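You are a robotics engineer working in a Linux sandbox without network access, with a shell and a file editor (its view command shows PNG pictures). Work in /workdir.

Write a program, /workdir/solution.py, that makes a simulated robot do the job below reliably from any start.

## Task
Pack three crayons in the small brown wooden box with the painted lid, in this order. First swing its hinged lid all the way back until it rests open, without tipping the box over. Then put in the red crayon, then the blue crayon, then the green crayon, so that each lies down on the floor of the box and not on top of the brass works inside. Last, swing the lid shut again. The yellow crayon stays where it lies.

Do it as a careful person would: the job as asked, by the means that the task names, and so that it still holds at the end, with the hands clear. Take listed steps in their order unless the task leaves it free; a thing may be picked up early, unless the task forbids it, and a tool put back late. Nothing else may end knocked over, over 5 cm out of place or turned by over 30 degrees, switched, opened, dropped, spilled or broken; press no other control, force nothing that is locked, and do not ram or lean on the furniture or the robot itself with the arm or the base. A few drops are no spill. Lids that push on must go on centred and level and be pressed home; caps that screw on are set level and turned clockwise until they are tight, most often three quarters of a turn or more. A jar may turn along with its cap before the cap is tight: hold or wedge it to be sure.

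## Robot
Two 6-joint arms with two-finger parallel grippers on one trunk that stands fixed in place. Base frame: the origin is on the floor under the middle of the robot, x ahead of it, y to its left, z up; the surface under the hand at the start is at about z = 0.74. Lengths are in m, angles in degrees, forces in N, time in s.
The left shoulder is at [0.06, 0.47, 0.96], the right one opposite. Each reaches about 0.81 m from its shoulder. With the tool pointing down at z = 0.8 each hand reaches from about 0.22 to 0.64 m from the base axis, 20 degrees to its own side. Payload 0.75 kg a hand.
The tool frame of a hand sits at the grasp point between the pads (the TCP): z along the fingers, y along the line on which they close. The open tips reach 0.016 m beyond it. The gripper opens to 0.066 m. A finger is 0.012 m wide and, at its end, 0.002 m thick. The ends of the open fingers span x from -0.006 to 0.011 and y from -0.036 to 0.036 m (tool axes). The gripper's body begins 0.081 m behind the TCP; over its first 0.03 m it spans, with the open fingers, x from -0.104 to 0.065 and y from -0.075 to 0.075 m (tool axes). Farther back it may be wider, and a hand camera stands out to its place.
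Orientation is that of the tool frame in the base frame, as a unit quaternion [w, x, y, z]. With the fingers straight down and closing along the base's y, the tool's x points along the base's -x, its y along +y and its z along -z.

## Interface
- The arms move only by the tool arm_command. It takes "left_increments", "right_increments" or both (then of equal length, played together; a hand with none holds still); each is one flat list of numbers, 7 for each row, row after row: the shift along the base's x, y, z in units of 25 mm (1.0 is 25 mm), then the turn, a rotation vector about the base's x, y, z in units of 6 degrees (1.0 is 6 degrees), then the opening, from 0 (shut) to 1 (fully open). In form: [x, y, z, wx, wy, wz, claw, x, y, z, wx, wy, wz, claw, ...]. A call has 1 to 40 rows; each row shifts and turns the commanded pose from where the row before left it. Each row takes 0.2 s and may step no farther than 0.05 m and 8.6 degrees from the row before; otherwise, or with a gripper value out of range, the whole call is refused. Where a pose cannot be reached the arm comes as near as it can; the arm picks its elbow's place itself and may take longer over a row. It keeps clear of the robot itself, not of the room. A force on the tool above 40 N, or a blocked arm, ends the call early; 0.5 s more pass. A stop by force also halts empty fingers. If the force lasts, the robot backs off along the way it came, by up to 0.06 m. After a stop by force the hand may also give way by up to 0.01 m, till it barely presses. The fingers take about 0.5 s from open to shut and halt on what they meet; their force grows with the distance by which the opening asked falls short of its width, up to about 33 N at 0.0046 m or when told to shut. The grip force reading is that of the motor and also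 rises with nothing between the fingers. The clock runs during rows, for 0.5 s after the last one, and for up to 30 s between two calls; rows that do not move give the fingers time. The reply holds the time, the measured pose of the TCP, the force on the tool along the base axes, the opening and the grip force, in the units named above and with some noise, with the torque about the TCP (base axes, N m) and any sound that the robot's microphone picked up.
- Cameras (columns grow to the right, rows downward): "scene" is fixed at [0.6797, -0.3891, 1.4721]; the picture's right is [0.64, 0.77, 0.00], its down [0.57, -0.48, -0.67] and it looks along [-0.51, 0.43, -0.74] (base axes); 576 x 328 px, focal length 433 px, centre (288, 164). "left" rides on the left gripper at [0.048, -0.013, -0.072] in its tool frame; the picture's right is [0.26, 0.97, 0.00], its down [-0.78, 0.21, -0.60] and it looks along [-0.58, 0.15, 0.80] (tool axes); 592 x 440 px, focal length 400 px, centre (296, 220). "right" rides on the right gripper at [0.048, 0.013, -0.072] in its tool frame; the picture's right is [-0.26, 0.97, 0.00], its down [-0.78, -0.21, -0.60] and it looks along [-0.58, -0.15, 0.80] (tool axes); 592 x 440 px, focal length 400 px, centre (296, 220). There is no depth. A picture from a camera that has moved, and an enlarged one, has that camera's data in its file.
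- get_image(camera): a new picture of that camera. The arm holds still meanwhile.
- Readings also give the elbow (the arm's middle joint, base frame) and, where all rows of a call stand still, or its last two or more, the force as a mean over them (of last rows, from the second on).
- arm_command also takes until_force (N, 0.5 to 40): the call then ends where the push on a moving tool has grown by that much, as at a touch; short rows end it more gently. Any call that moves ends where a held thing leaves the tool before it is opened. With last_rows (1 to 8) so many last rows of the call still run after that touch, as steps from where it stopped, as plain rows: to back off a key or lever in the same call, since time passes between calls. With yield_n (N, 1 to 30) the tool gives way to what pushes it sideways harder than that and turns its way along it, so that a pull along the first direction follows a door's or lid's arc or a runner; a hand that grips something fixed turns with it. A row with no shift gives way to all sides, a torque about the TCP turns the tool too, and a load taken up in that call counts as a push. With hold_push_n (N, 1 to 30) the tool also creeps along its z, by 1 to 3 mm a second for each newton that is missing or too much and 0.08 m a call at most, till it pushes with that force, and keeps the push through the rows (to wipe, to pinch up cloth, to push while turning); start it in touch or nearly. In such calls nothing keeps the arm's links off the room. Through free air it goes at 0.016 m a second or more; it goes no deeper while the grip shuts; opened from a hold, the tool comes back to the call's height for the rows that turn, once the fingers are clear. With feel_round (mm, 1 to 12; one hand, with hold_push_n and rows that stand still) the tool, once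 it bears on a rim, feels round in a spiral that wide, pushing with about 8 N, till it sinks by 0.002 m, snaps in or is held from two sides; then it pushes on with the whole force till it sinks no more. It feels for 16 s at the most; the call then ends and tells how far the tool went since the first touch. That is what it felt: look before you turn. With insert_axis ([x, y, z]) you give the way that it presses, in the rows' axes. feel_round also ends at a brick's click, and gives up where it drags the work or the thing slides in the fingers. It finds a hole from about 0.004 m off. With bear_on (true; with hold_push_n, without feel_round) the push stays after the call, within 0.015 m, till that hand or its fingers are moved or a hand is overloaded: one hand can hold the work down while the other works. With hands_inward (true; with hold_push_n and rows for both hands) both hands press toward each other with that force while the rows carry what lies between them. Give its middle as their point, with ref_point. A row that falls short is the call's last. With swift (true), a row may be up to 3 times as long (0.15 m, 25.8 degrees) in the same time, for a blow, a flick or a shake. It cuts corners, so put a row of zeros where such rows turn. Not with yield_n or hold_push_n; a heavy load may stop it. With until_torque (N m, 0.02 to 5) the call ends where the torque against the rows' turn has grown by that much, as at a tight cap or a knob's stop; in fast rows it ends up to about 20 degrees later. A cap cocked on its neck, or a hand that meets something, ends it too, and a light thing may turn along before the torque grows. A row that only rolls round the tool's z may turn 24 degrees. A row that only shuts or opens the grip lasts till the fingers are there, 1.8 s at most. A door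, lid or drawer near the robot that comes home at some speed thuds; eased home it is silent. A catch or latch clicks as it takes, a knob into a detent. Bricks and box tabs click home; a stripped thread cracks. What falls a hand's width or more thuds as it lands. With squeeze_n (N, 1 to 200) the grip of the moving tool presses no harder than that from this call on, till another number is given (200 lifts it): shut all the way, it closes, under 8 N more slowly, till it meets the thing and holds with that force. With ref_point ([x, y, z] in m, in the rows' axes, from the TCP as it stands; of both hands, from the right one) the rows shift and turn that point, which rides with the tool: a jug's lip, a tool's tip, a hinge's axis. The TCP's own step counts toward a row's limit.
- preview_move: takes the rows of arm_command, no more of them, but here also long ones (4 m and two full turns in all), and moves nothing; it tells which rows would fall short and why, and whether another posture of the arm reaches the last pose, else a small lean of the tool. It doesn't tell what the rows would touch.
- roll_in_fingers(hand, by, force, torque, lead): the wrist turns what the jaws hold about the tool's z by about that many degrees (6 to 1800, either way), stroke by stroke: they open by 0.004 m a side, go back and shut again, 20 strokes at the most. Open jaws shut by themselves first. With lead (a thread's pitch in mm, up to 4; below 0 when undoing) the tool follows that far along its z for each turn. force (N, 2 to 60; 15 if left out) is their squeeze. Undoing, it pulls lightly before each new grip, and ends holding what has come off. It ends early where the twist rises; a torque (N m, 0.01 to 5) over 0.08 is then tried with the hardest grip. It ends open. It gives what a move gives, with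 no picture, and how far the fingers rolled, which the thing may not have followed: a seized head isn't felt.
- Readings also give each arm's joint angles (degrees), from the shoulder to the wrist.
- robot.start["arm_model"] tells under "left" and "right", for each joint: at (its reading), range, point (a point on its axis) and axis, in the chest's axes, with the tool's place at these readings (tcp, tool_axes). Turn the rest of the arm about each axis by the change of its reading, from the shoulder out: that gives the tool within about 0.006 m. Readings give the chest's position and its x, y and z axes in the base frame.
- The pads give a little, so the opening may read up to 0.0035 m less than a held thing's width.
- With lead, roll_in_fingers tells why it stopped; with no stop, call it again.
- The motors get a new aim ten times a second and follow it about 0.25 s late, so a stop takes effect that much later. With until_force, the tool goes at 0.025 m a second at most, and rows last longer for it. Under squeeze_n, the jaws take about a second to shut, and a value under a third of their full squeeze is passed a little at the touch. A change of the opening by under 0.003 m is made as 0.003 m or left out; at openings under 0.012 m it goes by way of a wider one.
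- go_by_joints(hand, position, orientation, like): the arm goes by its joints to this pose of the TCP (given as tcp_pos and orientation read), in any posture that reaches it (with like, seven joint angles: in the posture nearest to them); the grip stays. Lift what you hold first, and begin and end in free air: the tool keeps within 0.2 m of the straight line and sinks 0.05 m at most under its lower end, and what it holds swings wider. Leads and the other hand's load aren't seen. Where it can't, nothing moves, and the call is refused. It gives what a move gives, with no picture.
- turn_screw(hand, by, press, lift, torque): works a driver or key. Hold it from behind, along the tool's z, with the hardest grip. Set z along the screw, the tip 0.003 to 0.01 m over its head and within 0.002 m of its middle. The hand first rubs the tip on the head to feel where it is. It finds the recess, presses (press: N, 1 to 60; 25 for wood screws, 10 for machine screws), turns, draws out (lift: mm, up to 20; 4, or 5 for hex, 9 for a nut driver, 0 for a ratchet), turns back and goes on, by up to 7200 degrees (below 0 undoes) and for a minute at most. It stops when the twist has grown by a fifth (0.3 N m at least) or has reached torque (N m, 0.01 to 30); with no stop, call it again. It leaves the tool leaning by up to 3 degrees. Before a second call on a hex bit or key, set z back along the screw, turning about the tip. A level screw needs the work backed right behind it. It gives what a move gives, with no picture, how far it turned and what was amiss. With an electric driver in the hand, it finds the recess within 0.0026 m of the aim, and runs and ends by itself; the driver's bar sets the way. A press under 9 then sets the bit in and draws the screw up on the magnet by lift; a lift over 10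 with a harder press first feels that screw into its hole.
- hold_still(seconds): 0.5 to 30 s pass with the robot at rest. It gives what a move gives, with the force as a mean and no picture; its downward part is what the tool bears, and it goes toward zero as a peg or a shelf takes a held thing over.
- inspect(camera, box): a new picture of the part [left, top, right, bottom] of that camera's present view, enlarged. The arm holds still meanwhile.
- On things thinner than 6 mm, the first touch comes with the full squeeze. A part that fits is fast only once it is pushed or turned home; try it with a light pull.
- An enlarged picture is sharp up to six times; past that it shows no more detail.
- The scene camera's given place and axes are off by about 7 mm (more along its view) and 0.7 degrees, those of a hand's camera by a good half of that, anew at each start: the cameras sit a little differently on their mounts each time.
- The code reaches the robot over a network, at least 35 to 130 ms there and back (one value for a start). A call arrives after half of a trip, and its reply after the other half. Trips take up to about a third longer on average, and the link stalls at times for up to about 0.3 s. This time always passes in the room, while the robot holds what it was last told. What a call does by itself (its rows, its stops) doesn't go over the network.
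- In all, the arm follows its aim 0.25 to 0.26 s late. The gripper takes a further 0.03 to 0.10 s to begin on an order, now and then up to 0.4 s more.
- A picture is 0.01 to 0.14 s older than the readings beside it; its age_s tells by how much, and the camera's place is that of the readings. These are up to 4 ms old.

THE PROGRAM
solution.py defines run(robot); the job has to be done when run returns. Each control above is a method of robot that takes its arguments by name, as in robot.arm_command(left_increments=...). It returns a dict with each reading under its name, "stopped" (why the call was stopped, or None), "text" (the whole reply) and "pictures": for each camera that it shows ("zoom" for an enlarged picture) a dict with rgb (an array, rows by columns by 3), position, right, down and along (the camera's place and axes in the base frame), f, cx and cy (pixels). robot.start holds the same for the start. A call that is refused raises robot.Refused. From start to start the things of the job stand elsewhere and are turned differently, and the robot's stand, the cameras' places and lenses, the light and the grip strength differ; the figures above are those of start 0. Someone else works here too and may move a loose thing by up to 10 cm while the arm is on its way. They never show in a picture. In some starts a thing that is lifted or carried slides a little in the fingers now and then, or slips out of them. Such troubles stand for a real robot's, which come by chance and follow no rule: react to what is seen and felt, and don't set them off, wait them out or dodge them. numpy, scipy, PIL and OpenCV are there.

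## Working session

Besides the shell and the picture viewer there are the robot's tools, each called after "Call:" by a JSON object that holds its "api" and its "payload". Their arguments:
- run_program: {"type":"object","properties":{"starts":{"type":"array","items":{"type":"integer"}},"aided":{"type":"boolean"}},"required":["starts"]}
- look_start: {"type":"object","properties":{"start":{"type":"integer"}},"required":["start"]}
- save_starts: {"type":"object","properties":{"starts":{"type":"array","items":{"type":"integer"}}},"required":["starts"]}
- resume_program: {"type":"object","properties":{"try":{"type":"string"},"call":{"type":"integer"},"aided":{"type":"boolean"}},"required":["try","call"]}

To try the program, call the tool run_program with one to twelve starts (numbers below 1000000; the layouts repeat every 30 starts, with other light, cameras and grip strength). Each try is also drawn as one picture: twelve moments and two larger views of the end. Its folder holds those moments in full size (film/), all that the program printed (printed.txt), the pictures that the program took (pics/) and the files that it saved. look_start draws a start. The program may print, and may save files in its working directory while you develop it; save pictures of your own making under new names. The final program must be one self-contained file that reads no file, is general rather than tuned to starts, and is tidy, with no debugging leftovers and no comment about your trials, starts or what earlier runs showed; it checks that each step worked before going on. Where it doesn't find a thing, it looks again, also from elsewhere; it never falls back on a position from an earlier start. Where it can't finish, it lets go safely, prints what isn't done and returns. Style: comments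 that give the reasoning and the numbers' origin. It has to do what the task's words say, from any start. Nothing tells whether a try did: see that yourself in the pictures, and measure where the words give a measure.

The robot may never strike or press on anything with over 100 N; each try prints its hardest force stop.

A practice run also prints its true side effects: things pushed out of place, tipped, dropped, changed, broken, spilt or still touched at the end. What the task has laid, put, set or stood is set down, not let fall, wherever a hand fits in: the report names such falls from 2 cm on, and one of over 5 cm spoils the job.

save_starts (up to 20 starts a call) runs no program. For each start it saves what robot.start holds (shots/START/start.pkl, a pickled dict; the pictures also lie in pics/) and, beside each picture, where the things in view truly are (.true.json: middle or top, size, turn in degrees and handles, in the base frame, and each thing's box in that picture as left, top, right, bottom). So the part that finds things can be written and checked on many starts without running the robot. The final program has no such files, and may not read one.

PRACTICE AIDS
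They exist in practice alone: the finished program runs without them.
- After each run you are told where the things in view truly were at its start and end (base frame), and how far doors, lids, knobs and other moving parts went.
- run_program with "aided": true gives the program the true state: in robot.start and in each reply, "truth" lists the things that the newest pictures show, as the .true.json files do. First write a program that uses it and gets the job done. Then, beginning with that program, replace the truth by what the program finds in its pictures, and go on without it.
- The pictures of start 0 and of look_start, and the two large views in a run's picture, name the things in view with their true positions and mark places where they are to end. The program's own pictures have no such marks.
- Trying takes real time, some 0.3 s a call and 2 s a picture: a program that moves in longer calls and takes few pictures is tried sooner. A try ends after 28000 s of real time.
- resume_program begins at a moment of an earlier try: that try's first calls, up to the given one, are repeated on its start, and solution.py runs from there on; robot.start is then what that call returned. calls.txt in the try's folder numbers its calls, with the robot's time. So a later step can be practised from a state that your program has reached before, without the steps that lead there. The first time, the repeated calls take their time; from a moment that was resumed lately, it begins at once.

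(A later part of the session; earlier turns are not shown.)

Call:
{"api": "run_program", "payload": {"starts": [11010,11011,11012,11013,11014,11015,11016,11017,11018,11019]}}

```text
start 11010: the program ran to its end; ended at 490 s after 172 calls; force stops 0; side effects: none; picture: runs/050_start11010/film.png
truly, at the start (base frame, m): music box lid middle [0.454, 0.03, 0.816], turned to -0.0 degrees (shut 0.0, open 100.0); wax crayon middle [0.328, -0.197, 0.745], turned 22.0 degrees; music box middle [0.455, 0.031, 0.775], turned -37.0 degrees; wax crayon middle [0.321, 0.222, 0.745], turned 128.0 degrees; wax crayon middle [0.278, 0.091, 0.745], turned -180.0 degrees; sewing run button middle [0.505, -0.21, 0.93], slid to -0.0 (shut 0.0, open 0.003); wax crayon middle [0.33, 0.32, 0.745], turned 90.0 degrees; wool ball middle [0.483, 0.324, 0.764], turned 91.0 degrees; presser foot middle [0.571, -0.164, 0.858], slid to 0.0003 (shut 0.0, open 0.016); music box crank middle [0.542, -0.013, 0.769], turned to -0.0 degrees (shut 0.0, open 360.0); wool ball middle [0.482, 0.418, 0.767], turned 90.0 degrees; sewing machine middle [0.552, -0.315, 0.876], turned -90.0 degrees; winder cone middle [0.63, 0.4, 0.825], turned to 0.0 degrees (shut 0.0, open 360.0)
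truly, at the end (base frame, m): music box lid middle [0.454, 0.033, 0.816], turned to -0.0 degrees (shut 0.0, open 100.0); wax crayon middle [0.402, 0.075, 0.765], turned 142.0 degrees; music box middle [0.455, 0.034, 0.775], turned -38.0 degrees; wax crayon middle [0.482, 0.065, 0.765], turned 51.0 degrees; wax crayon middle [0.427, 0.003, 0.765], turned 52.0 degrees; stitch dial middle [0.485, -0.465, 0.9], turned to 0.0 degrees (shut 0.0, open 180.0); bobbin winder middle [0.56, -0.44, 1.014], slid to 0.0 (shut 0.0, open 0.02); sewing hand wheel middle [0.56, -0.534, 0.945], turned to 0.0 degrees (shut 0.0, open 360.0); sewing machine middle [0.552, -0.315, 0.876], turned -90.0 degrees; wax crayon middle [0.33, 0.32, 0.745], turned 90.0 degrees; sewing machine switch middle [0.456, -0.465, 0.77], turned to -10.0 degrees (shut -10.0, open 10.0); wool ball middle [0.482, 0.418, 0.767], turned 90.0 degrees; wool ball middle [0.483, 0.324, 0.764], turned 91.0 degrees; cotton reel middle [0.39, -0.6, 0.762], turned 90.0 degrees; cotton patch middle [0.37, 0.6, 0.74], its own corners [[0.27, 0.7, 0.74], [0.27, 0.5, 0.74], [0.47, 0.5, 0.74], [0.47, 0.7, 0.74]], 100% lying open; cotton reel middle [0.44, -0.6, 0.762], turned 90.0 degrees
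truly, parts that move: music box lid turns from 0 (shut) to 100 (open) degrees: -0 at the start, -0 to 100 on the way, -0 at the end; sewing run button slides from 0 (shut) to 3 (open) mm: -0 at the start, -0 to -0 on the way, -0 at the end; presser foot slides from 0 (shut) to 16 (open) mm: 0.3 at the start, 0.3 to 0.3 on the way, 0.3 at the end; music box crank turns from 0 (shut) to 360 (open) degrees: -0 at the start, -0 to -0 on the way, -0 at the end; winder cone turns from 0 (shut) to 360 (open) degrees: 0 at the start, 0 to 0 on the way, 0 at the end; wool winder crank turns from 0 (shut) to 360 (open) degrees: 0 at the start, 0 to 0 on the way, 0 at the end; sewing machine switch turns from -10 (shut) to 10 (open) degrees: -10 at the start, -10 to -10 on the way, -10 at the end; stitch dial turns from 0 (shut) to 180 (open) degrees: 0 at the start, 0 to 0 on the way, 0 at the end
Done: find the box
Done: open the lid
Done: pack the red crayon
Done: pack the blue crayon
Done: pack the green crayon
Done: shut the lid

start 11011: the program ran to its end; ended at 628 s after 207 calls; force stops 0; side effects: none; picture: runs/050_start11011/film.png
truly, at the start (base frame, m): music box lid middle [0.522, -0.011, 0.816], turned to -0.0 degrees (shut 0.0, open 100.0); wax crayon middle [0.275, -0.161, 0.745], turned -21.0 degrees; music box middle [0.522, -0.012, 0.775], turned 171.0 degrees; wax crayon middle [0.342, 0.138, 0.745], turned -107.0 degrees; wax crayon middle [0.382, -0.08, 0.745], turned 162.0 degrees; sewing run button middle [0.555, -0.26, 0.93], slid to -0.0 (shut 0.0, open 0.003); music box crank middle [0.424, -0.014, 0.769], turned to -0.0 degrees (shut 0.0, open 360.0); wax crayon middle [0.38, 0.27, 0.745], turned 90.0 degrees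; sewing needle bar middle [0.604, -0.255, 0.875], slid to 0.0004 (shut 0.0, open 0.022); presser foot middle [0.621, -0.214, 0.858], slid to 0.0003 (shut 0.0, open 0.016); wool ball middle [0.533, 0.274, 0.764], turned 91.0 degrees; sewing machine middle [0.602, -0.365, 0.876], turned -90.0 degrees; wool ball middle [0.532, 0.368, 0.767], turned 90.0 degrees
truly, at the end (base frame, m): music box lid middle [0.523, -0.015, 0.816], turned to -0.0 degrees (shut 0.0, open 100.0); music box middle [0.523, -0.017, 0.775], turned 173.0 degrees; stitch dial middle [0.535, -0.515, 0.9], turned to 0.0 degrees (shut 0.0, open 180.0); sewing run button middle [0.555, -0.26, 0.93], slid to -0.0 (shut 0.0, open 0.003); sewing hand wheel middle [0.61, -0.584, 0.945], turned to 0.0 degrees (shut 0.0, open 360.0); sewing machine middle [0.602, -0.365, 0.876], turned -90.0 degrees; cotton patch middle [0.42, 0.55, 0.74], its own corners [[0.32, 0.65, 0.74], [0.32, 0.45, 0.74], [0.52, 0.45, 0.74], [0.52, 0.65, 0.74]], 100% lying open; sewing machine switch middle [0.506, -0.515, 0.77], turned to -10.0 degrees (shut -10.0, open 10.0); wool ball middle [0.532, 0.368, 0.767], turned 90.0 degrees; sewing needle bar middle [0.604, -0.255, 0.875], slid to 0.0004 (shut 0.0, open 0.022); wool ball middle [0.533, 0.274, 0.764], turned 91.0 degrees; wool winder crank middle [0.628, 0.405, 0.795], turned to 0.0 degrees (shut 0.0, open 360.0); cotton reel middle [0.49, -0.65, 0.762], turned 90.0 degrees; presser foot middle [0.621, -0.214, 0.858], slid to 0.0003 (shut 0.0, open 0.016)
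truly, parts that move: music box lid turns from 0 (shut) to 100 (open) degrees: -0 at the start, -0 to 100 on the way, -0 at the end; sewing run button slides from 0 (shut) to 3 (open) mm: -0 at the start, -0 to -0 on the way, -0 at the end; music box crank turns from 0 (shut) to 360 (open) degrees: -0 at the start, -0 to -0 on the way, -0 at the end; sewing needle bar slides from 0 (shut) to 22 (open) mm: 0.4 at the start, 0.4 to 0.4 on the way, 0.4 at the end; presser foot slides from 0 (shut) to 16 (open) mm: 0.3 at the start, 0.3 to 0.3 on the way, 0.3 at the end; wool winder crank turns from 0 (shut) to 360 (open) degrees: 0 at the start, 0 to 0 on the way, 0 at the end; stitch dial turns from 0 (shut) to 180 (open) degrees: 0 at the start, 0 to 0 on the way, 0 at the end; sewing hand wheel turns from 0 (shut) to 360 (open) degrees: 0 at the start, 0 to 0 on the way, 0 at the end
Done: find the box
Done: open the lid
Setback: the red crayon has slid in the fingers
Done: pack the red crayon
Done: pack the blue crayon
Done: pack the green crayon
Done: shut the lid

start 11012: the program ran to its end; ended at 522 s after 179 calls; force stops 0; side effects: none; picture: runs/050_start11012/film.png
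truly, at the start (base frame, m): music box lid middle [0.425, -0.006, 0.816], turned to -0.0 degrees (shut 0.0, open 100.0); wax crayon middle [0.322, -0.229, 0.745], turned 45.0 degrees; music box middle [0.426, -0.006, 0.775], turned -77.0 degrees; wax crayon middle [0.299, 0.152, 0.745], turned -78.0 degrees; wax crayon middle [0.319, -0.09, 0.745], turned 159.0 degrees; sewing run button middle [0.505, -0.31, 0.93], slid to -0.0 (shut 0.0, open 0.003); presser foot middle [0.571, -0.264, 0.858], slid to 0.0003 (shut 0.0, open 0.016); wax crayon middle [0.33, 0.22, 0.745], turned 90.0 degrees; music box crank middle [0.466, -0.095, 0.769], turned to -0.0 degrees (shut 0.0, open 360.0); wool ball middle [0.483, 0.224, 0.764], turned 91.0 degrees; sewing machine middle [0.552, -0.415, 0.876], turned -90.0 degrees; wool ball middle [0.482, 0.318, 0.767], turned 90.0 degrees; winder cone middle [0.63, 0.3, 0.825], turned to 0.0 degrees (shut 0.0, open 360.0); wool winder crank middle [0.578, 0.355, 0.795], turned to 0.0 degrees (shut 0.0, open 360.0); wool winder middle [0.63, 0.245, 0.765], turned -90.0 degrees
truly, at the end (base frame, m): music box lid middle [0.426, -0.004, 0.816], turned to -0.0 degrees (shut 0.0, open 100.0); wax crayon middle [0.411, 0.061, 0.765], turned 103.0 degrees; music box middle [0.428, -0.003, 0.775], turned -77.0 degrees; wax crayon middle [0.388, -0.013, 0.765], turned 12.0 degrees; wax crayon middle [0.468, 0.004, 0.765], turned -168.0 degrees; sewing run button middle [0.505, -0.31, 0.93], slid to -0.0 (shut 0.0, open 0.003); bobbin winder middle [0.56, -0.54, 1.014], slid to 0.0 (shut 0.0, open 0.02); stitch dial middle [0.485, -0.565, 0.9], turned to 0.0 degrees (shut 0.0, open 180.0); sewing machine middle [0.552, -0.415, 0.876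], turned -90.0 degrees; cotton patch middle [0.37, 0.5, 0.74], its own corners [[0.27, 0.6, 0.74], [0.27, 0.4, 0.74], [0.47, 0.4, 0.74], [0.47, 0.6, 0.74]], 100% lying open; sewing hand wheel middle [0.56, -0.634, 0.945], turned to 0.0 degrees (shut 0.0, open 360.0); sewing machine switch middle [0.456, -0.565, 0.77], turned to -10.0 degrees (shut -10.0, open 10.0); presser foot middle [0.571, -0.264, 0.858], slid to 0.0003 (shut 0.0, open 0.016); wool ball middle [0.482, 0.318, 0.767], turned 90.0 degrees; wax crayon middle [0.33, 0.22, 0.745], turned 90.0 degrees; wool winder crank middle [0.578, 0.355, 0.795], turned to 0.0 degrees (shut 0.0, open 360.0)
truly, parts that move: music box lid turns from 0 (shut) to 100 (open) degrees: -0 at the start, -0 to 100 on the way, -0 at the end; sewing run button slides from 0 (shut) to 3 (open) mm: -0 at the start, -0 to -0 on the way, -0 at the end; presser foot slides from 0 (shut) to 16 (open) mm: 0.3 at the start, 0.3 to 0.3 on the way, 0.3 at the end; music box crank turns from 0 (shut) to 360 (open) degrees: -0 at the start, -0.3 to 0.1 on the way, -0.3 at the end; winder cone turns from 0 (shut) to 360 (open) degrees: 0 at the start, 0 to 0 on the way, 0 at the end; wool winder crank turns from 0 (shut) to 360 (open) degrees: 0 at the start, 0 to 0 on the way, 0 at the end; lantern crank turns from 0 (shut) to 360 (open) degrees: -0 at the start, -0 to -0 on the way, -0 at the end; bobbin winder slides from 0 (shut) to 20 (open) mm: 0 at the start, 0 to 0 on the way, 0 at the end
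Done: find the box
Done: open the lid
Done: pack the red crayon
Done: pack the blue crayon
Done: pack the green crayon
Done: shut the lid

start 11013: the program ran to its end; ended at 653 s after 225 calls; force stops 0; side effects: none; picture: runs/050_start11013/film.png
truly, at the start (base frame, m): music box lid middle [0.644, 0.166, 0.816], turned to -0.0 degrees (shut 0.0, open 100.0); wax crayon middle [0.522, -0.209, 0.745], turned -145.0 degrees; music box middle [0.644, 0.168, 0.775], turned -5.0 degrees; wax crayon middle [0.343, 0.101, 0.745], turned 32.0 degrees; wax crayon middle [0.455, -0.066, 0.745], turned -73.0 degrees; wool ball middle [0.396, 0.288, 0.764], turned 136.0 degrees; wax crayon middle [0.29, 0.177, 0.745], turned 135.0 degrees; wool ball middle [0.328, 0.353, 0.767], turned 135.0 degrees; winder cone middle [0.445, 0.445, 0.825], turned to 0.0 degrees (shut 0.0, open 360.0); wool winder crank middle [0.37, 0.448, 0.795], turned to 0.0 degrees (shut 0.0, open 360.0); wool winder middle [0.484, 0.407, 0.765], turned -45.0 degrees; cotton patch middle [0.12, 0.403, 0.74], its own corners [[-0.021, 0.403, 0.74], [0.12, 0.262, 0.74], [0.262, 0.403, 0.74], [0.12, 0.544, 0.74]], 100% lying open; lantern switch middle [0.31, 0.581, 0.79], turned to -10.0 degrees (shut -10.0, open 10.0)
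truly, at the end (base frame, m): music box lid middle [0.647, 0.167, 0.816], turned to -0.0 degrees (shut 0.0, open 100.0); wax crayon middle [0.582, 0.178, 0.765], turned 170.0 degrees; music box middle [0.647, 0.168, 0.775], turned -11.0 degrees; wax crayon middle [0.645, 0.126, 0.765], turned 79.0 degrees; wax crayon middle [0.65, 0.208, 0.765], turned 80.0 degrees; winder cone middle [0.445, 0.445, 0.825], turned to 0.0 degrees (shut 0.0, open 360.0); wool winder crank middle [0.37, 0.448, 0.795], turned to 0.0 degrees (shut 0.0, open 360.0); wool ball middle [0.328, 0.353, 0.767], turned 135.0 degrees; wind-up lantern middle [0.269, 0.622, 0.855], turned -45.0 degrees; lantern switch middle [0.31, 0.581, 0.79], turned to -10.0 degrees (shut -10.0, open 10.0); wool ball middle [0.396, 0.288, 0.764], turned 136.0 degrees; lantern crank middle [0.219, 0.572, 0.769], turned to -0.0 degrees (shut 0.0, open 360.0); wool winder middle [0.484, 0.407, 0.765], turned -45.0 degrees; cotton patch middle [0.12, 0.403, 0.74], its own corners [[-0.021, 0.403, 0.74], [0.12, 0.262, 0.74], [0.262, 0.403, 0.74], [0.12, 0.544, 0.74]], 100% lying open; wax crayon middle [0.29, 0.177, 0.745], turned 135.0 degrees
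truly, parts that move: music box lid turns from 0 (shut) to 100 (open) degrees: -0 at the start, -0 to 100 on the way, -0 at the end; winder cone turns from 0 (shut) to 360 (open) degrees: 0 at the start, 0 to 0 on the way, 0 at the end; wool winder crank turns from 0 (shut) to 360 (open) degrees: 0 at the start, 0 to 0 on the way, 0 at the end; lantern switch turns from -10 (shut) to 10 (open) degrees: -10 at the start, -10 to -10 on the way, -10 at the end; lantern crank turns from 0 (shut) to 360 (open) degrees: -0 at the start, -0 to -0 on the way, -0 at the end; music box crank turns from 0 (shut) to 360 (open) degrees: -0 at the start, -0 to -0 on the way, -0 at the end; presser foot slides from 0 (shut) to 16 (open) mm: 0.3 at the start, 0.3 to 0.3 on the way, 0.3 at the end; sewing needle bar slides from 0 (shut) to 22 (open) mm: 0.4 at the start, 0.4 to 0.4 on the way, 0.4 at the end
Done: find the box
Done: open the lid
Done: pack the red crayon
Done: pack the blue crayon
Done: pack the green crayon
Done: shut the lid

start 11014: the program ran to its end; ended at 511 s after 180 calls; force stops 0; side effects: none; picture: runs/050_start11014/film.png
truly, at the start (base frame, m): music box lid middle [0.447, 0.082, 0.816], turned to -0.0 degrees (shut 0.0, open 100.0); wax crayon middle [0.398, -0.167, 0.745], turned 112.0 degrees; music box middle [0.447, 0.083, 0.775], turned 3.0 degrees; wax crayon middle [0.314, 0.154, 0.745], turned -17.0 degrees; wax crayon middle [0.381, -0.013, 0.745], turned -67.0 degrees; sewing run button middle [0.555, -0.26, 0.93], slid to -0.0 (shut 0.0, open 0.003); wax crayon middle [0.38, 0.27, 0.745], turned 90.0 degrees; sewing needle bar middle [0.604, -0.255, 0.875], slid to 0.0004 (shut 0.0, open 0.022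); wool ball middle [0.533, 0.274, 0.764], turned 91.0 degrees; presser foot middle [0.621, -0.214, 0.858], slid to 0.0003 (shut 0.0, open 0.016); wool ball middle [0.532, 0.368, 0.767], turned 90.0 degrees; winder cone middle [0.68, 0.35, 0.825], turned to 0.0 degrees (shut 0.0, open 360.0); sewing machine middle [0.602, -0.365, 0.876], turned -90.0 degrees; wool winder crank middle [0.628, 0.405, 0.795], turned to 0.0 degrees (shut 0.0, open 360.0)
truly, at the end (base frame, m): music box lid middle [0.445, 0.084, 0.816], turned to -0.0 degrees (shut 0.0, open 100.0); music box middle [0.445, 0.085, 0.775], turned 3.0 degrees; wax crayon middle [0.446, 0.043, 0.765], turned 92.0 degrees; stitch dial middle [0.535, -0.515, 0.9], turned to 0.0 degrees (shut 0.0, open 180.0); sewing run button middle [0.555, -0.26, 0.93], slid to -0.0 (shut 0.0, open 0.003); wax crayon middle [0.38, 0.27, 0.745], turned 90.0 degrees; sewing hand wheel middle [0.61, -0.584, 0.945], turned to 0.0 degrees (shut 0.0, open 360.0); sewing machine middle [0.602, -0.365, 0.876], turned -90.0 degrees; sewing machine switch middle [0.506, -0.515, 0.77], turned to -10.0 degrees (shut -10.0, open 10.0); wool ball middle [0.532, 0.368, 0.767], turned 90.0 degrees; wool ball middle [0.533, 0.274, 0.764], turned 91.0 degrees; cotton reel middle [0.44, -0.65, 0.762], turned 90.0 degrees; wool winder crank middle [0.628, 0.405, 0.795], turned to 0.0 degrees (shut 0.0, open 360.0); cotton reel middle [0.49, -0.65, 0.762], turned 90.0 degrees
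truly, parts that move: music box lid turns from 0 (shut) to 100 (open) degrees: -0 at the start, -0 to 100 on the way, -0 at the end; sewing run button slides from 0 (shut) to 3 (open) mm: -0 at the start, -0 to -0 on the way, -0 at the end; sewing needle bar slides from 0 (shut) to 22 (open) mm: 0.4 at the start, 0.4 to 0.4 on the way, 0.4 at the end; presser foot slides from 0 (shut) to 16 (open) mm: 0.3 at the start, 0.3 to 0.3 on the way, 0.3 at the end; winder cone turns from 0 (shut) to 360 (open) degrees: 0 at the start, 0 to 0 on the way, 0 at the end; wool winder crank turns from 0 (shut) to 360 (open) degrees: 0 at the start, 0 to 0 on the way, 0 at the end; sewing machine switch turns from -10 (shut) to 10 (open) degrees: -10 at the start, -10 to -10 on the way, -10 at the end; stitch dial turns from 0 (shut) to 180 (open) degrees: 0 at the start, 0 to 0 on the way, 0 at the end
Done: find the box
Done: open the lid
Done: pack the red crayon
Done: pack the blue crayon
Done: pack the green crayon
Done: shut the lid

start 11015: the program ran to its end; ended at 638 s after 218 calls; force stops 0; side effects: none; picture: runs/050_start11015/film.png
truly, at the start (base frame, m): music box lid middle [0.486, 0.069, 0.816], turned to -0.0 degrees (shut 0.0, open 100.0); wax crayon middle [0.359, -0.199, 0.745], turned 155.0 degrees; music box middle [0.486, 0.068, 0.775], turned -157.0 degrees; wax crayon middle [0.327, 0.205, 0.745], turned -9.0 degrees; wax crayon middle [0.313, 0.119, 0.745], turned -66.0 degrees; sewing run button middle [0.555, -0.26, 0.93], slid to -0.0 (shut 0.0, open 0.003); music box crank middle [0.405, 0.013, 0.769], turned to -0.0 degrees (shut 0.0, open 360.0); sewing needle bar middle [0.604, -0.255, 0.875], slid to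 0.0004 (shut 0.0, open 0.022); presser foot middle [0.621, -0.214, 0.858], slid to 0.0003 (shut 0.0, open 0.016); wax crayon middle [0.38, 0.27, 0.745], turned 90.0 degrees; wool ball middle [0.533, 0.274, 0.764], turned 91.0 degrees; sewing machine middle [0.602, -0.365, 0.876], turned -90.0 degrees
truly, at the end (base frame, m): music box lid middle [0.487, 0.068, 0.816], turned to -0.0 degrees (shut 0.0, open 100.0); wax crayon middle [0.548, 0.096, 0.765], turned 24.0 degrees; music box middle [0.488, 0.067, 0.775], turned -156.0 degrees; wax crayon middle [0.507, 0.03, 0.765], turned -66.0 degrees; wax crayon middle [0.474, 0.106, 0.765], turned 114.0 degrees; stitch dial middle [0.535, -0.515, 0.9], turned to 0.0 degrees (shut 0.0, open 180.0); sewing hand wheel middle [0.61, -0.584, 0.945], turned to 0.0 degrees (shut 0.0, open 360.0); sewing machine middle [0.602, -0.365, 0.876], turned -90.0 degrees; wax crayon middle [0.38, 0.27, 0.745], turned 90.0 degrees; sewing machine switch middle [0.506, -0.515, 0.77], turned to -10.0 degrees (shut -10.0, open 10.0); cotton patch middle [0.42, 0.55, 0.74], its own corners [[0.32, 0.65, 0.74], [0.32, 0.45, 0.74], [0.52, 0.45, 0.74], [0.52, 0.65, 0.74]], 100% lying open; wool ball middle [0.532, 0.368, 0.767], turned 90.0 degrees; cotton reel middle [0.44, -0.65, 0.762], turned 90.0 degrees; wool ball middle [0.533, 0.274, 0.764], turned 91.0 degrees; wool winder crank middle [0.628, 0.405, 0.795], turned to 0.0 degrees (shut 0.0, open 360.0)
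truly, parts that move: music box lid turns from 0 (shut) to 100 (open) degrees: -0 at the start, -0 to 100 on the way, -0 at the end; sewing run button slides from 0 (shut) to 3 (open) mm: -0 at the start, -0 to -0 on the way, -0 at the end; music box crank turns from 0 (shut) to 360 (open) degrees: -0 at the start, -0.1 to -0 on the way, -0.1 at the end; sewing needle bar slides from 0 (shut) to 22 (open) mm: 0.4 at the start, 0.4 to 0.4 on the way, 0.4 at the end; presser foot slides from 0 (shut) to 16 (open) mm: 0.3 at the start, 0.3 to 0.3 on the way, 0.3 at the end; wool winder crank turns from 0 (shut) to 360 (open) degrees: 0 at the start, 0 to 0 on the way, 0 at the end; sewing machine switch turns from -10 (shut) to 10 (open) degrees: -10 at the start, -10 to -10 on the way, -10 at the end; stitch dial turns from 0 (shut) to 180 (open) degrees: 0 at the start, 0 to 0 on the way, 0 at the end
Done: find the box
Done: open the lid
Done: pack the red crayon
Done: pack the blue crayon
Done: pack the green crayon
Done: shut the lid

start 11016: the program ran to its end; ended at 572 s after 190 calls; force stops 0; side effects: none; picture: runs/050_start11016/film.png
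truly, at the start (base frame, m): music box lid middle [0.505, -0.005, 0.816], turned to -0.0 degrees (shut 0.0, open 100.0); wax crayon middle [0.291, -0.102, 0.745], turned 46.0 degrees; music box middle [0.505, -0.004, 0.775], turned 5.0 degrees; wax crayon middle [0.331, 0.094, 0.745], turned -167.0 degrees; wax crayon middle [0.414, 0.146, 0.745], turned -43.0 degrees; sewing run button middle [0.555, -0.26, 0.93], slid to -0.0 (shut 0.0, open 0.003); wax crayon middle [0.38, 0.27, 0.745], turned 90.0 degrees; wool ball middle [0.533, 0.274, 0.764], turned 91.0 degrees; presser foot middle [0.621, -0.214, 0.858], slid to 0.0003 (shut 0.0, open 0.016)
truly, at the end (base frame, m): music box lid middle [0.507, -0.006, 0.816], turned to -0.0 degrees (shut 0.0, open 100.0); wax crayon middle [0.441, -0.012, 0.765], turned -175.0 degrees; music box middle [0.506, -0.004, 0.775], turned 5.0 degrees; wax crayon middle [0.507, -0.046, 0.765], turned 95.0 degrees; wax crayon middle [0.5, 0.036, 0.765], turned 94.0 degrees; stitch dial middle [0.535, -0.515, 0.9], turned to 0.0 degrees (shut 0.0, open 180.0); sewing hand wheel middle [0.61, -0.584, 0.945], turned to 0.0 degrees (shut 0.0, open 360.0); wax crayon middle [0.38, 0.27, 0.745], turned 90.0 degrees; sewing machine middle [0.602, -0.365, 0.876], turned -90.0 degrees; sewing machine switch middle [0.506, -0.515, 0.77], turned to -10.0 degrees (shut -10.0, open 10.0); cotton reel middle [0.44, -0.65, 0.762], turned 90.0 degrees; cotton reel middle [0.49, -0.65, 0.762], turned 90.0 degrees
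truly, parts that move: music box lid turns from 0 (shut) to 100 (open) degrees: -0 at the start, -0 to 100 on the way, -0 at the end; sewing run button slides from 0 (shut) to 3 (open) mm: -0 at the start, -0 to -0 on the way, -0 at the end; presser foot slides from 0 (shut) to 16 (open) mm: 0.3 at the start, 0.3 to 0.3 on the way, 0.3 at the end; wool winder crank turns from 0 (shut) to 360 (open) degrees: 0 at the start, 0 to 0 on the way, 0 at the end; stitch dial turns from 0 (shut) to 180 (open) degrees: 0 at the start, 0 to 0 on the way, 0 at the end; bobbin winder slides from 0 (shut) to 20 (open) mm: 0 at the start, 0 to 0 on the way, 0 at the end; sewing hand wheel turns from 0 (shut) to 360 (open) degrees: 0 at the start, 0 to 0 on the way, 0 at the end; sewing machine switch turns from -10 (shut) to 10 (open) degrees: -10 at the start, -10 to -10 on the way, -10 at the end
Done: find the box
Done: open the lid
Done: pack the red crayon
Done: pack the blue crayon
Done: pack the green crayon
Done: shut the lid

start 11017: the program ran to its end; ended at 579 s after 196 calls; force stops 0; side effects: none; picture: runs/050_start11017/film.png
truly, at the start (base frame, m): music box lid middle [0.53, 0.019, 0.816], turned to -0.0 degrees (shut 0.0, open 100.0); wax crayon middle [0.245, -0.082, 0.745], turned -24.0 degrees; music box middle [0.53, 0.018, 0.775], turned 177.0 degrees; wax crayon middle [0.33, 0.116, 0.745], turned -106.0 degrees; wax crayon middle [0.247, 0.016, 0.745], turned -79.0 degrees; sewing run button middle [0.505, -0.21, 0.93], slid to -0.0 (shut 0.0, open 0.003); presser foot middle [0.571, -0.164, 0.858], slid to 0.0003 (shut 0.0, open 0.016); music box crank middle [0.433, 0.006, 0.769], turned to -0.0 degrees (shut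 0.0, open 360.0); sewing machine middle [0.552, -0.315, 0.876], turned -90.0 degrees; bobbin winder middle [0.56, -0.44, 1.014], slid to 0.0 (shut 0.0, open 0.02); wax crayon middle [0.33, 0.32, 0.745], turned 90.0 degrees; stitch dial middle [0.485, -0.465, 0.9], turned to 0.0 degrees (shut 0.0, open 180.0); wool ball middle [0.483, 0.324, 0.764], turned 91.0 degrees; sewing machine switch middle [0.456, -0.465, 0.77], turned to -10.0 degrees (shut -10.0, open 10.0); wool ball middle [0.482, 0.418, 0.767], turned 90.0 degrees
truly, at the end (base frame, m): music box lid middle [0.529, 0.018, 0.816], turned to -0.0 degrees (shut 0.0, open 100.0); wax crayon middle [0.462, 0.022, 0.765], turned -3.0 degrees; music box middle [0.529, 0.017, 0.775], turned 177.0 degrees; wax crayon middle [0.529, -0.024, 0.765], turned 88.0 degrees; stitch dial middle [0.485, -0.465, 0.9], turned to 0.0 degrees (shut 0.0, open 180.0); bobbin winder middle [0.56, -0.44, 1.014], slid to 0.0 (shut 0.0, open 0.02); sewing hand wheel middle [0.56, -0.534, 0.945], turned to 0.0 degrees (shut 0.0, open 360.0); sewing machine middle [0.552, -0.315, 0.876], turned -90.0 degrees; sewing machine switch middle [0.456, -0.465, 0.77], turned to -10.0 degrees (shut -10.0, open 10.0); cotton reel middle [0.39, -0.6, 0.762], turned 90.0 degrees; cotton reel middle [0.44, -0.6, 0.762], turned 90.0 degrees; cotton reel middle [0.49, -0.6, 0.762], turned 90.0 degrees; presser foot middle [0.571, -0.164, 0.858], slid to 0.0003 (shut 0.0, open 0.016); cotton reel middle [0.54, -0.6, 0.762], turned 90.0 degrees
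truly, parts that move: music box lid turns from 0 (shut) to 100 (open) degrees: -0 at the start, -0 to 100 on the way, -0 at the end; sewing run button slides from 0 (shut) to 3 (open) mm: -0 at the start, -0 to -0 on the way, -0 at the end; presser foot slides from 0 (shut) to 16 (open) mm: 0.3 at the start, 0.3 to 0.3 on the way, 0.3 at the end; music box crank turns from 0 (shut) to 360 (open) degrees: -0 at the start, -0.1 to 0.7 on the way, 0.7 at the end; bobbin winder slides from 0 (shut) to 20 (open) mm: 0 at the start, 0 to 0 on the way, 0 at the end; stitch dial turns from 0 (shut) to 180 (open) degrees: 0 at the start, 0 to 0 on the way, 0 at the end; sewing machine switch turns from -10 (shut) to 10 (open) degrees: -10 at the start, -10 to -10 on the way, -10 at the end; winder cone turns from 0 (shut) to 360 (open) degrees: 0 at the start, 0 to 0 on the way, 0 at the end
Done: find the box
Done: open the lid
Done: pack the red crayon
Done: pack the blue crayon
Done: pack the green crayon
Done: shut the lid

start 11018: the program ran to its end; ended at 511 s after 173 calls; force stops 0; side effects: none; picture: runs/050_start11018/film.png
truly, at the start (base frame, m): music box lid middle [0.455, 0.063, 0.816], turned to -0.0 degrees (shut 0.0, open 100.0); wax crayon middle [0.304, -0.067, 0.745], turned 130.0 degrees; music box middle [0.456, 0.064, 0.775], turned -30.0 degrees; wax crayon middle [0.28, 0.244, 0.745], turned 71.0 degrees; wax crayon middle [0.247, 0.175, 0.745], turned 83.0 degrees; sewing needle bar middle [0.504, -0.205, 0.875], slid to 0.0004 (shut 0.0, open 0.022); presser foot middle [0.521, -0.164, 0.858], slid to 0.0003 (shut 0.0, open 0.016); wool ball middle [0.433, 0.324, 0.764], turned 91.0 degrees; wool ball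 middle [0.432, 0.418, 0.767], turned 90.0 degrees; wax crayon middle [0.28, 0.32, 0.745], turned 90.0 degrees; winder cone middle [0.58, 0.4, 0.825], turned to 0.0 degrees (shut 0.0, open 360.0); music box crank middle [0.548, 0.031, 0.769], turned to -0.0 degrees (shut 0.0, open 360.0); wool winder crank middle [0.528, 0.455, 0.795], turned to 0.0 degrees (shut 0.0, open 360.0); wool winder middle [0.58, 0.345, 0.765], turned -90.0 degrees; sewing machine middle [0.502, -0.315, 0.876], turned -90.0 degrees
truly, at the end (base frame, m): music box lid middle [0.455, 0.063, 0.816], turned to -0.0 degrees (shut 0.0, open 100.0); wax crayon middle [0.397, 0.097, 0.765], turned 149.0 degrees; music box middle [0.455, 0.064, 0.775], turned -31.0 degrees; wax crayon middle [0.474, 0.101, 0.765], turned 59.0 degrees; bobbin winder middle [0.51, -0.44, 1.014], slid to 0.0 (shut 0.0, open 0.02); stitch dial middle [0.435, -0.465, 0.9], turned to 0.0 degrees (shut 0.0, open 180.0); sewing hand wheel middle [0.51, -0.534, 0.945], turned to 0.0 degrees (shut 0.0, open 360.0); sewing machine middle [0.502, -0.315, 0.876], turned -90.0 degrees; sewing machine switch middle [0.406, -0.465, 0.77], turned to -10.0 degrees (shut -10.0, open 10.0); wool ball middle [0.432, 0.418, 0.767], turned 90.0 degrees; wax crayon middle [0.28, 0.32, 0.745], turned 90.0 degrees; wool ball middle [0.433, 0.324, 0.764], turned 91.0 degrees; wool winder crank middle [0.528, 0.455, 0.795], turned to 0.0 degrees (shut 0.0, open 360.0); cotton reel middle [0.34, -0.6, 0.762], turned 90.0 degrees; cotton reel middle [0.39, -0.6, 0.762], turned 90.0 degrees; winder cone middle [0.58, 0.4, 0.825], turned to 0.0 degrees (shut 0.0, open 360.0)
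truly, parts that move: music box lid turns from 0 (shut) to 100 (open) degrees: -0 at the start, -0 to 100 on the way, -0 at the end; sewing needle bar slides from 0 (shut) to 22 (open) mm: 0.4 at the start, 0.4 to 0.4 on the way, 0.4 at the end; presser foot slides from 0 (shut) to 16 (open) mm: 0.3 at the start, 0.3 to 0.3 on the way, 0.3 at the end; winder cone turns from 0 (shut) to 360 (open) degrees: 0 at the start, 0 to 0 on the way, 0 at the end; music box crank turns from 0 (shut) to 360 (open) degrees: -0 at the start, -0.1 to -0 on the way, -0.1 at the end; wool winder crank turns from 0 (shut) to 360 (open) degrees: 0 at the start, 0 to 0 on the way, 0 at the end; lantern switch turns from -10 (shut) to 10 (open) degrees: -10 at the start, -10 to -10 on the way, -10 at the end; bobbin winder slides from 0 (shut) to 20 (open) mm: 0 at the start, 0 to 0 on the way, 0 at the end
Done: find the box
Done: open the lid
Done: pack the red crayon
Done: pack the blue crayon
Done: pack the green crayon
Done: shut the lid

start 11019: the program ran to its end; ended at 595 s after 201 calls; force stops 0; side effects: none; picture: runs/050_start11019/film.png
truly, at the start (base frame, m): music box lid middle [0.586, -0.017, 0.816], turned to -0.0 degrees (shut 0.0, open 100.0); wax crayon middle [0.246, -0.242, 0.745], turned 123.0 degrees; music box middle [0.587, -0.018, 0.775], turned -122.0 degrees; wax crayon middle [0.349, 0.162, 0.745], turned 36.0 degrees; wax crayon middle [0.297, 0.039, 0.745], turned -33.0 degrees; sewing run button middle [0.505, -0.31, 0.93], slid to -0.0 (shut 0.0, open 0.003); presser foot middle [0.571, -0.264, 0.858], slid to 0.0003 (shut 0.0, open 0.016); music box crank middle [0.552, -0.109, 0.769], turned to -0.0 degrees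 (shut 0.0, open 360.0); sewing machine middle [0.552, -0.415, 0.876], turned -90.0 degrees; wax crayon middle [0.33, 0.22, 0.745], turned 90.0 degrees; stitch dial middle [0.485, -0.565, 0.9], turned to 0.0 degrees (shut 0.0, open 180.0); wool ball middle [0.483, 0.224, 0.764], turned 91.0 degrees; wool ball middle [0.482, 0.318, 0.767], turned 90.0 degrees
truly, at the end (base frame, m): music box lid middle [0.587, -0.019, 0.816], turned to -0.0 degrees (shut 0.0, open 100.0); wax crayon middle [0.553, -0.076, 0.765], turned 59.0 degrees; music box middle [0.588, -0.019, 0.775], turned -121.0 degrees; wax crayon middle [0.622, -0.039, 0.765], turned 151.0 degrees; sewing run button middle [0.505, -0.31, 0.93], slid to -0.0 (shut 0.0, open 0.003); stitch dial middle [0.485, -0.565, 0.9], turned to 0.0 degrees (shut 0.0, open 180.0); sewing machine middle [0.552, -0.415, 0.876], turned -90.0 degrees; sewing hand wheel middle [0.56, -0.634, 0.945], turned to 0.0 degrees (shut 0.0, open 360.0); sewing machine switch middle [0.456, -0.565, 0.77], turned to -10.0 degrees (shut -10.0, open 10.0); wool ball middle [0.482, 0.318, 0.767], turned 90.0 degrees; presser foot middle [0.571, -0.264, 0.858], slid to 0.0003 (shut 0.0, open 0.016); wool ball middle [0.483, 0.224, 0.764], turned 91.0 degrees; cotton reel middle [0.39, -0.7, 0.762], turned 90.0 degrees; winder cone middle [0.63, 0.3, 0.825], turned to 0.0 degrees (shut 0.0, open 360.0)
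truly, parts that move: music box lid turns from 0 (shut) to 100 (open) degrees: -0 at the start, -0 to 100 on the way, -0 at the end; sewing run button slides from 0 (shut) to 3 (open) mm: -0 at the start, -0 to -0 on the way, -0 at the end; presser foot slides from 0 (shut) to 16 (open) mm: 0.3 at the start, 0.3 to 0.3 on the way, 0.3 at the end; music box crank turns from 0 (shut) to 360 (open) degrees: -0 at the start, -0.1 to -0 on the way, -0.1 at the end; stitch dial turns from 0 (shut) to 180 (open) degrees: 0 at the start, 0 to 0 on the way, 0 at the end; winder cone turns from 0 (shut) to 360 (open) degrees: 0 at the start, 0 to 0 on the way, 0 at the end; lantern switch turns from -10 (shut) to 10 (open) degrees: -10 at the start, -10 to -10 on the way, -10 at the end; wool winder crank turns from 0 (shut) to 360 (open) degrees: 0 at the start, 0 to 0 on the way, 0 at the end
Done: find the box
Done: open the lid
Done: pack the red crayon
Done: pack the blue crayon
Setback: the green crayon has slid in the fingers
Done: pack the green crayon
Done: shut the lid
```

```bash
cd /workdir; ls -d runs/050*; md5sum solution.py; cat dev/fin.py; cd dev; OMP_NUM_THREADS=1 python fin.py 050 2 4; ls -la /workdir/tmp/a.png /workdir/dev/tmp/a.png 2>/dev/null
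```

```text
runs/050_start11010
runs/050_start11011
runs/050_start11012
runs/050_start11013
runs/050_start11014
runs/050_start11015
runs/050_start11016
runs/050_start11017
runs/050_start11018
runs/050_start11019
b77e297fe890956bec6a2b56bbad069b  solution.py
from ut import *
import glob,os
ims=[]
for d in sorted(glob.glob('/workdir/runs/'+sys.argv[1]+'*'),key=lambda d:int(d.split('start')[-1])):
    s=int(d.split('start')[-1]); P=sorted(glob.glob(d+'/pics/*.png'),key=lambda p:int(os.path.basename(p).split('_')[0])); B=truth(s)['box']; c=[]
    z=[i for i,p in enumerate(P) if 'zoom' in p]
    for p in P[:z[-1]][::-1]:
        if 'zoom' in p or 'scene' in p: continue
        j=json.load(open(p[:-3]+'json')); j['rgb']=np.array(Image.open(p).convert('RGB')); v=View(j,'left')
        m=carry(B,[0,0,.04]); uv=v.project(m); h=int(.115*v.f/length(m-origin(v.pose)))
        c.append(label(cv2.resize(cv2.getRectSubPix(j['rgb'],(2*h,2*h),tuple(map(float,uv))),(250,250),interpolation=cv2.INTER_AREA),f'{s} '+os.path.basename(p)[:-4]))
        if len(c)==int(sys.argv[2]): break
    ims+=c
tile(ims,int(sys.argv[3]))
-rw-r--r-- 1 agent agent 1666309 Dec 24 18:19 /workdir/tmp/a.png
```

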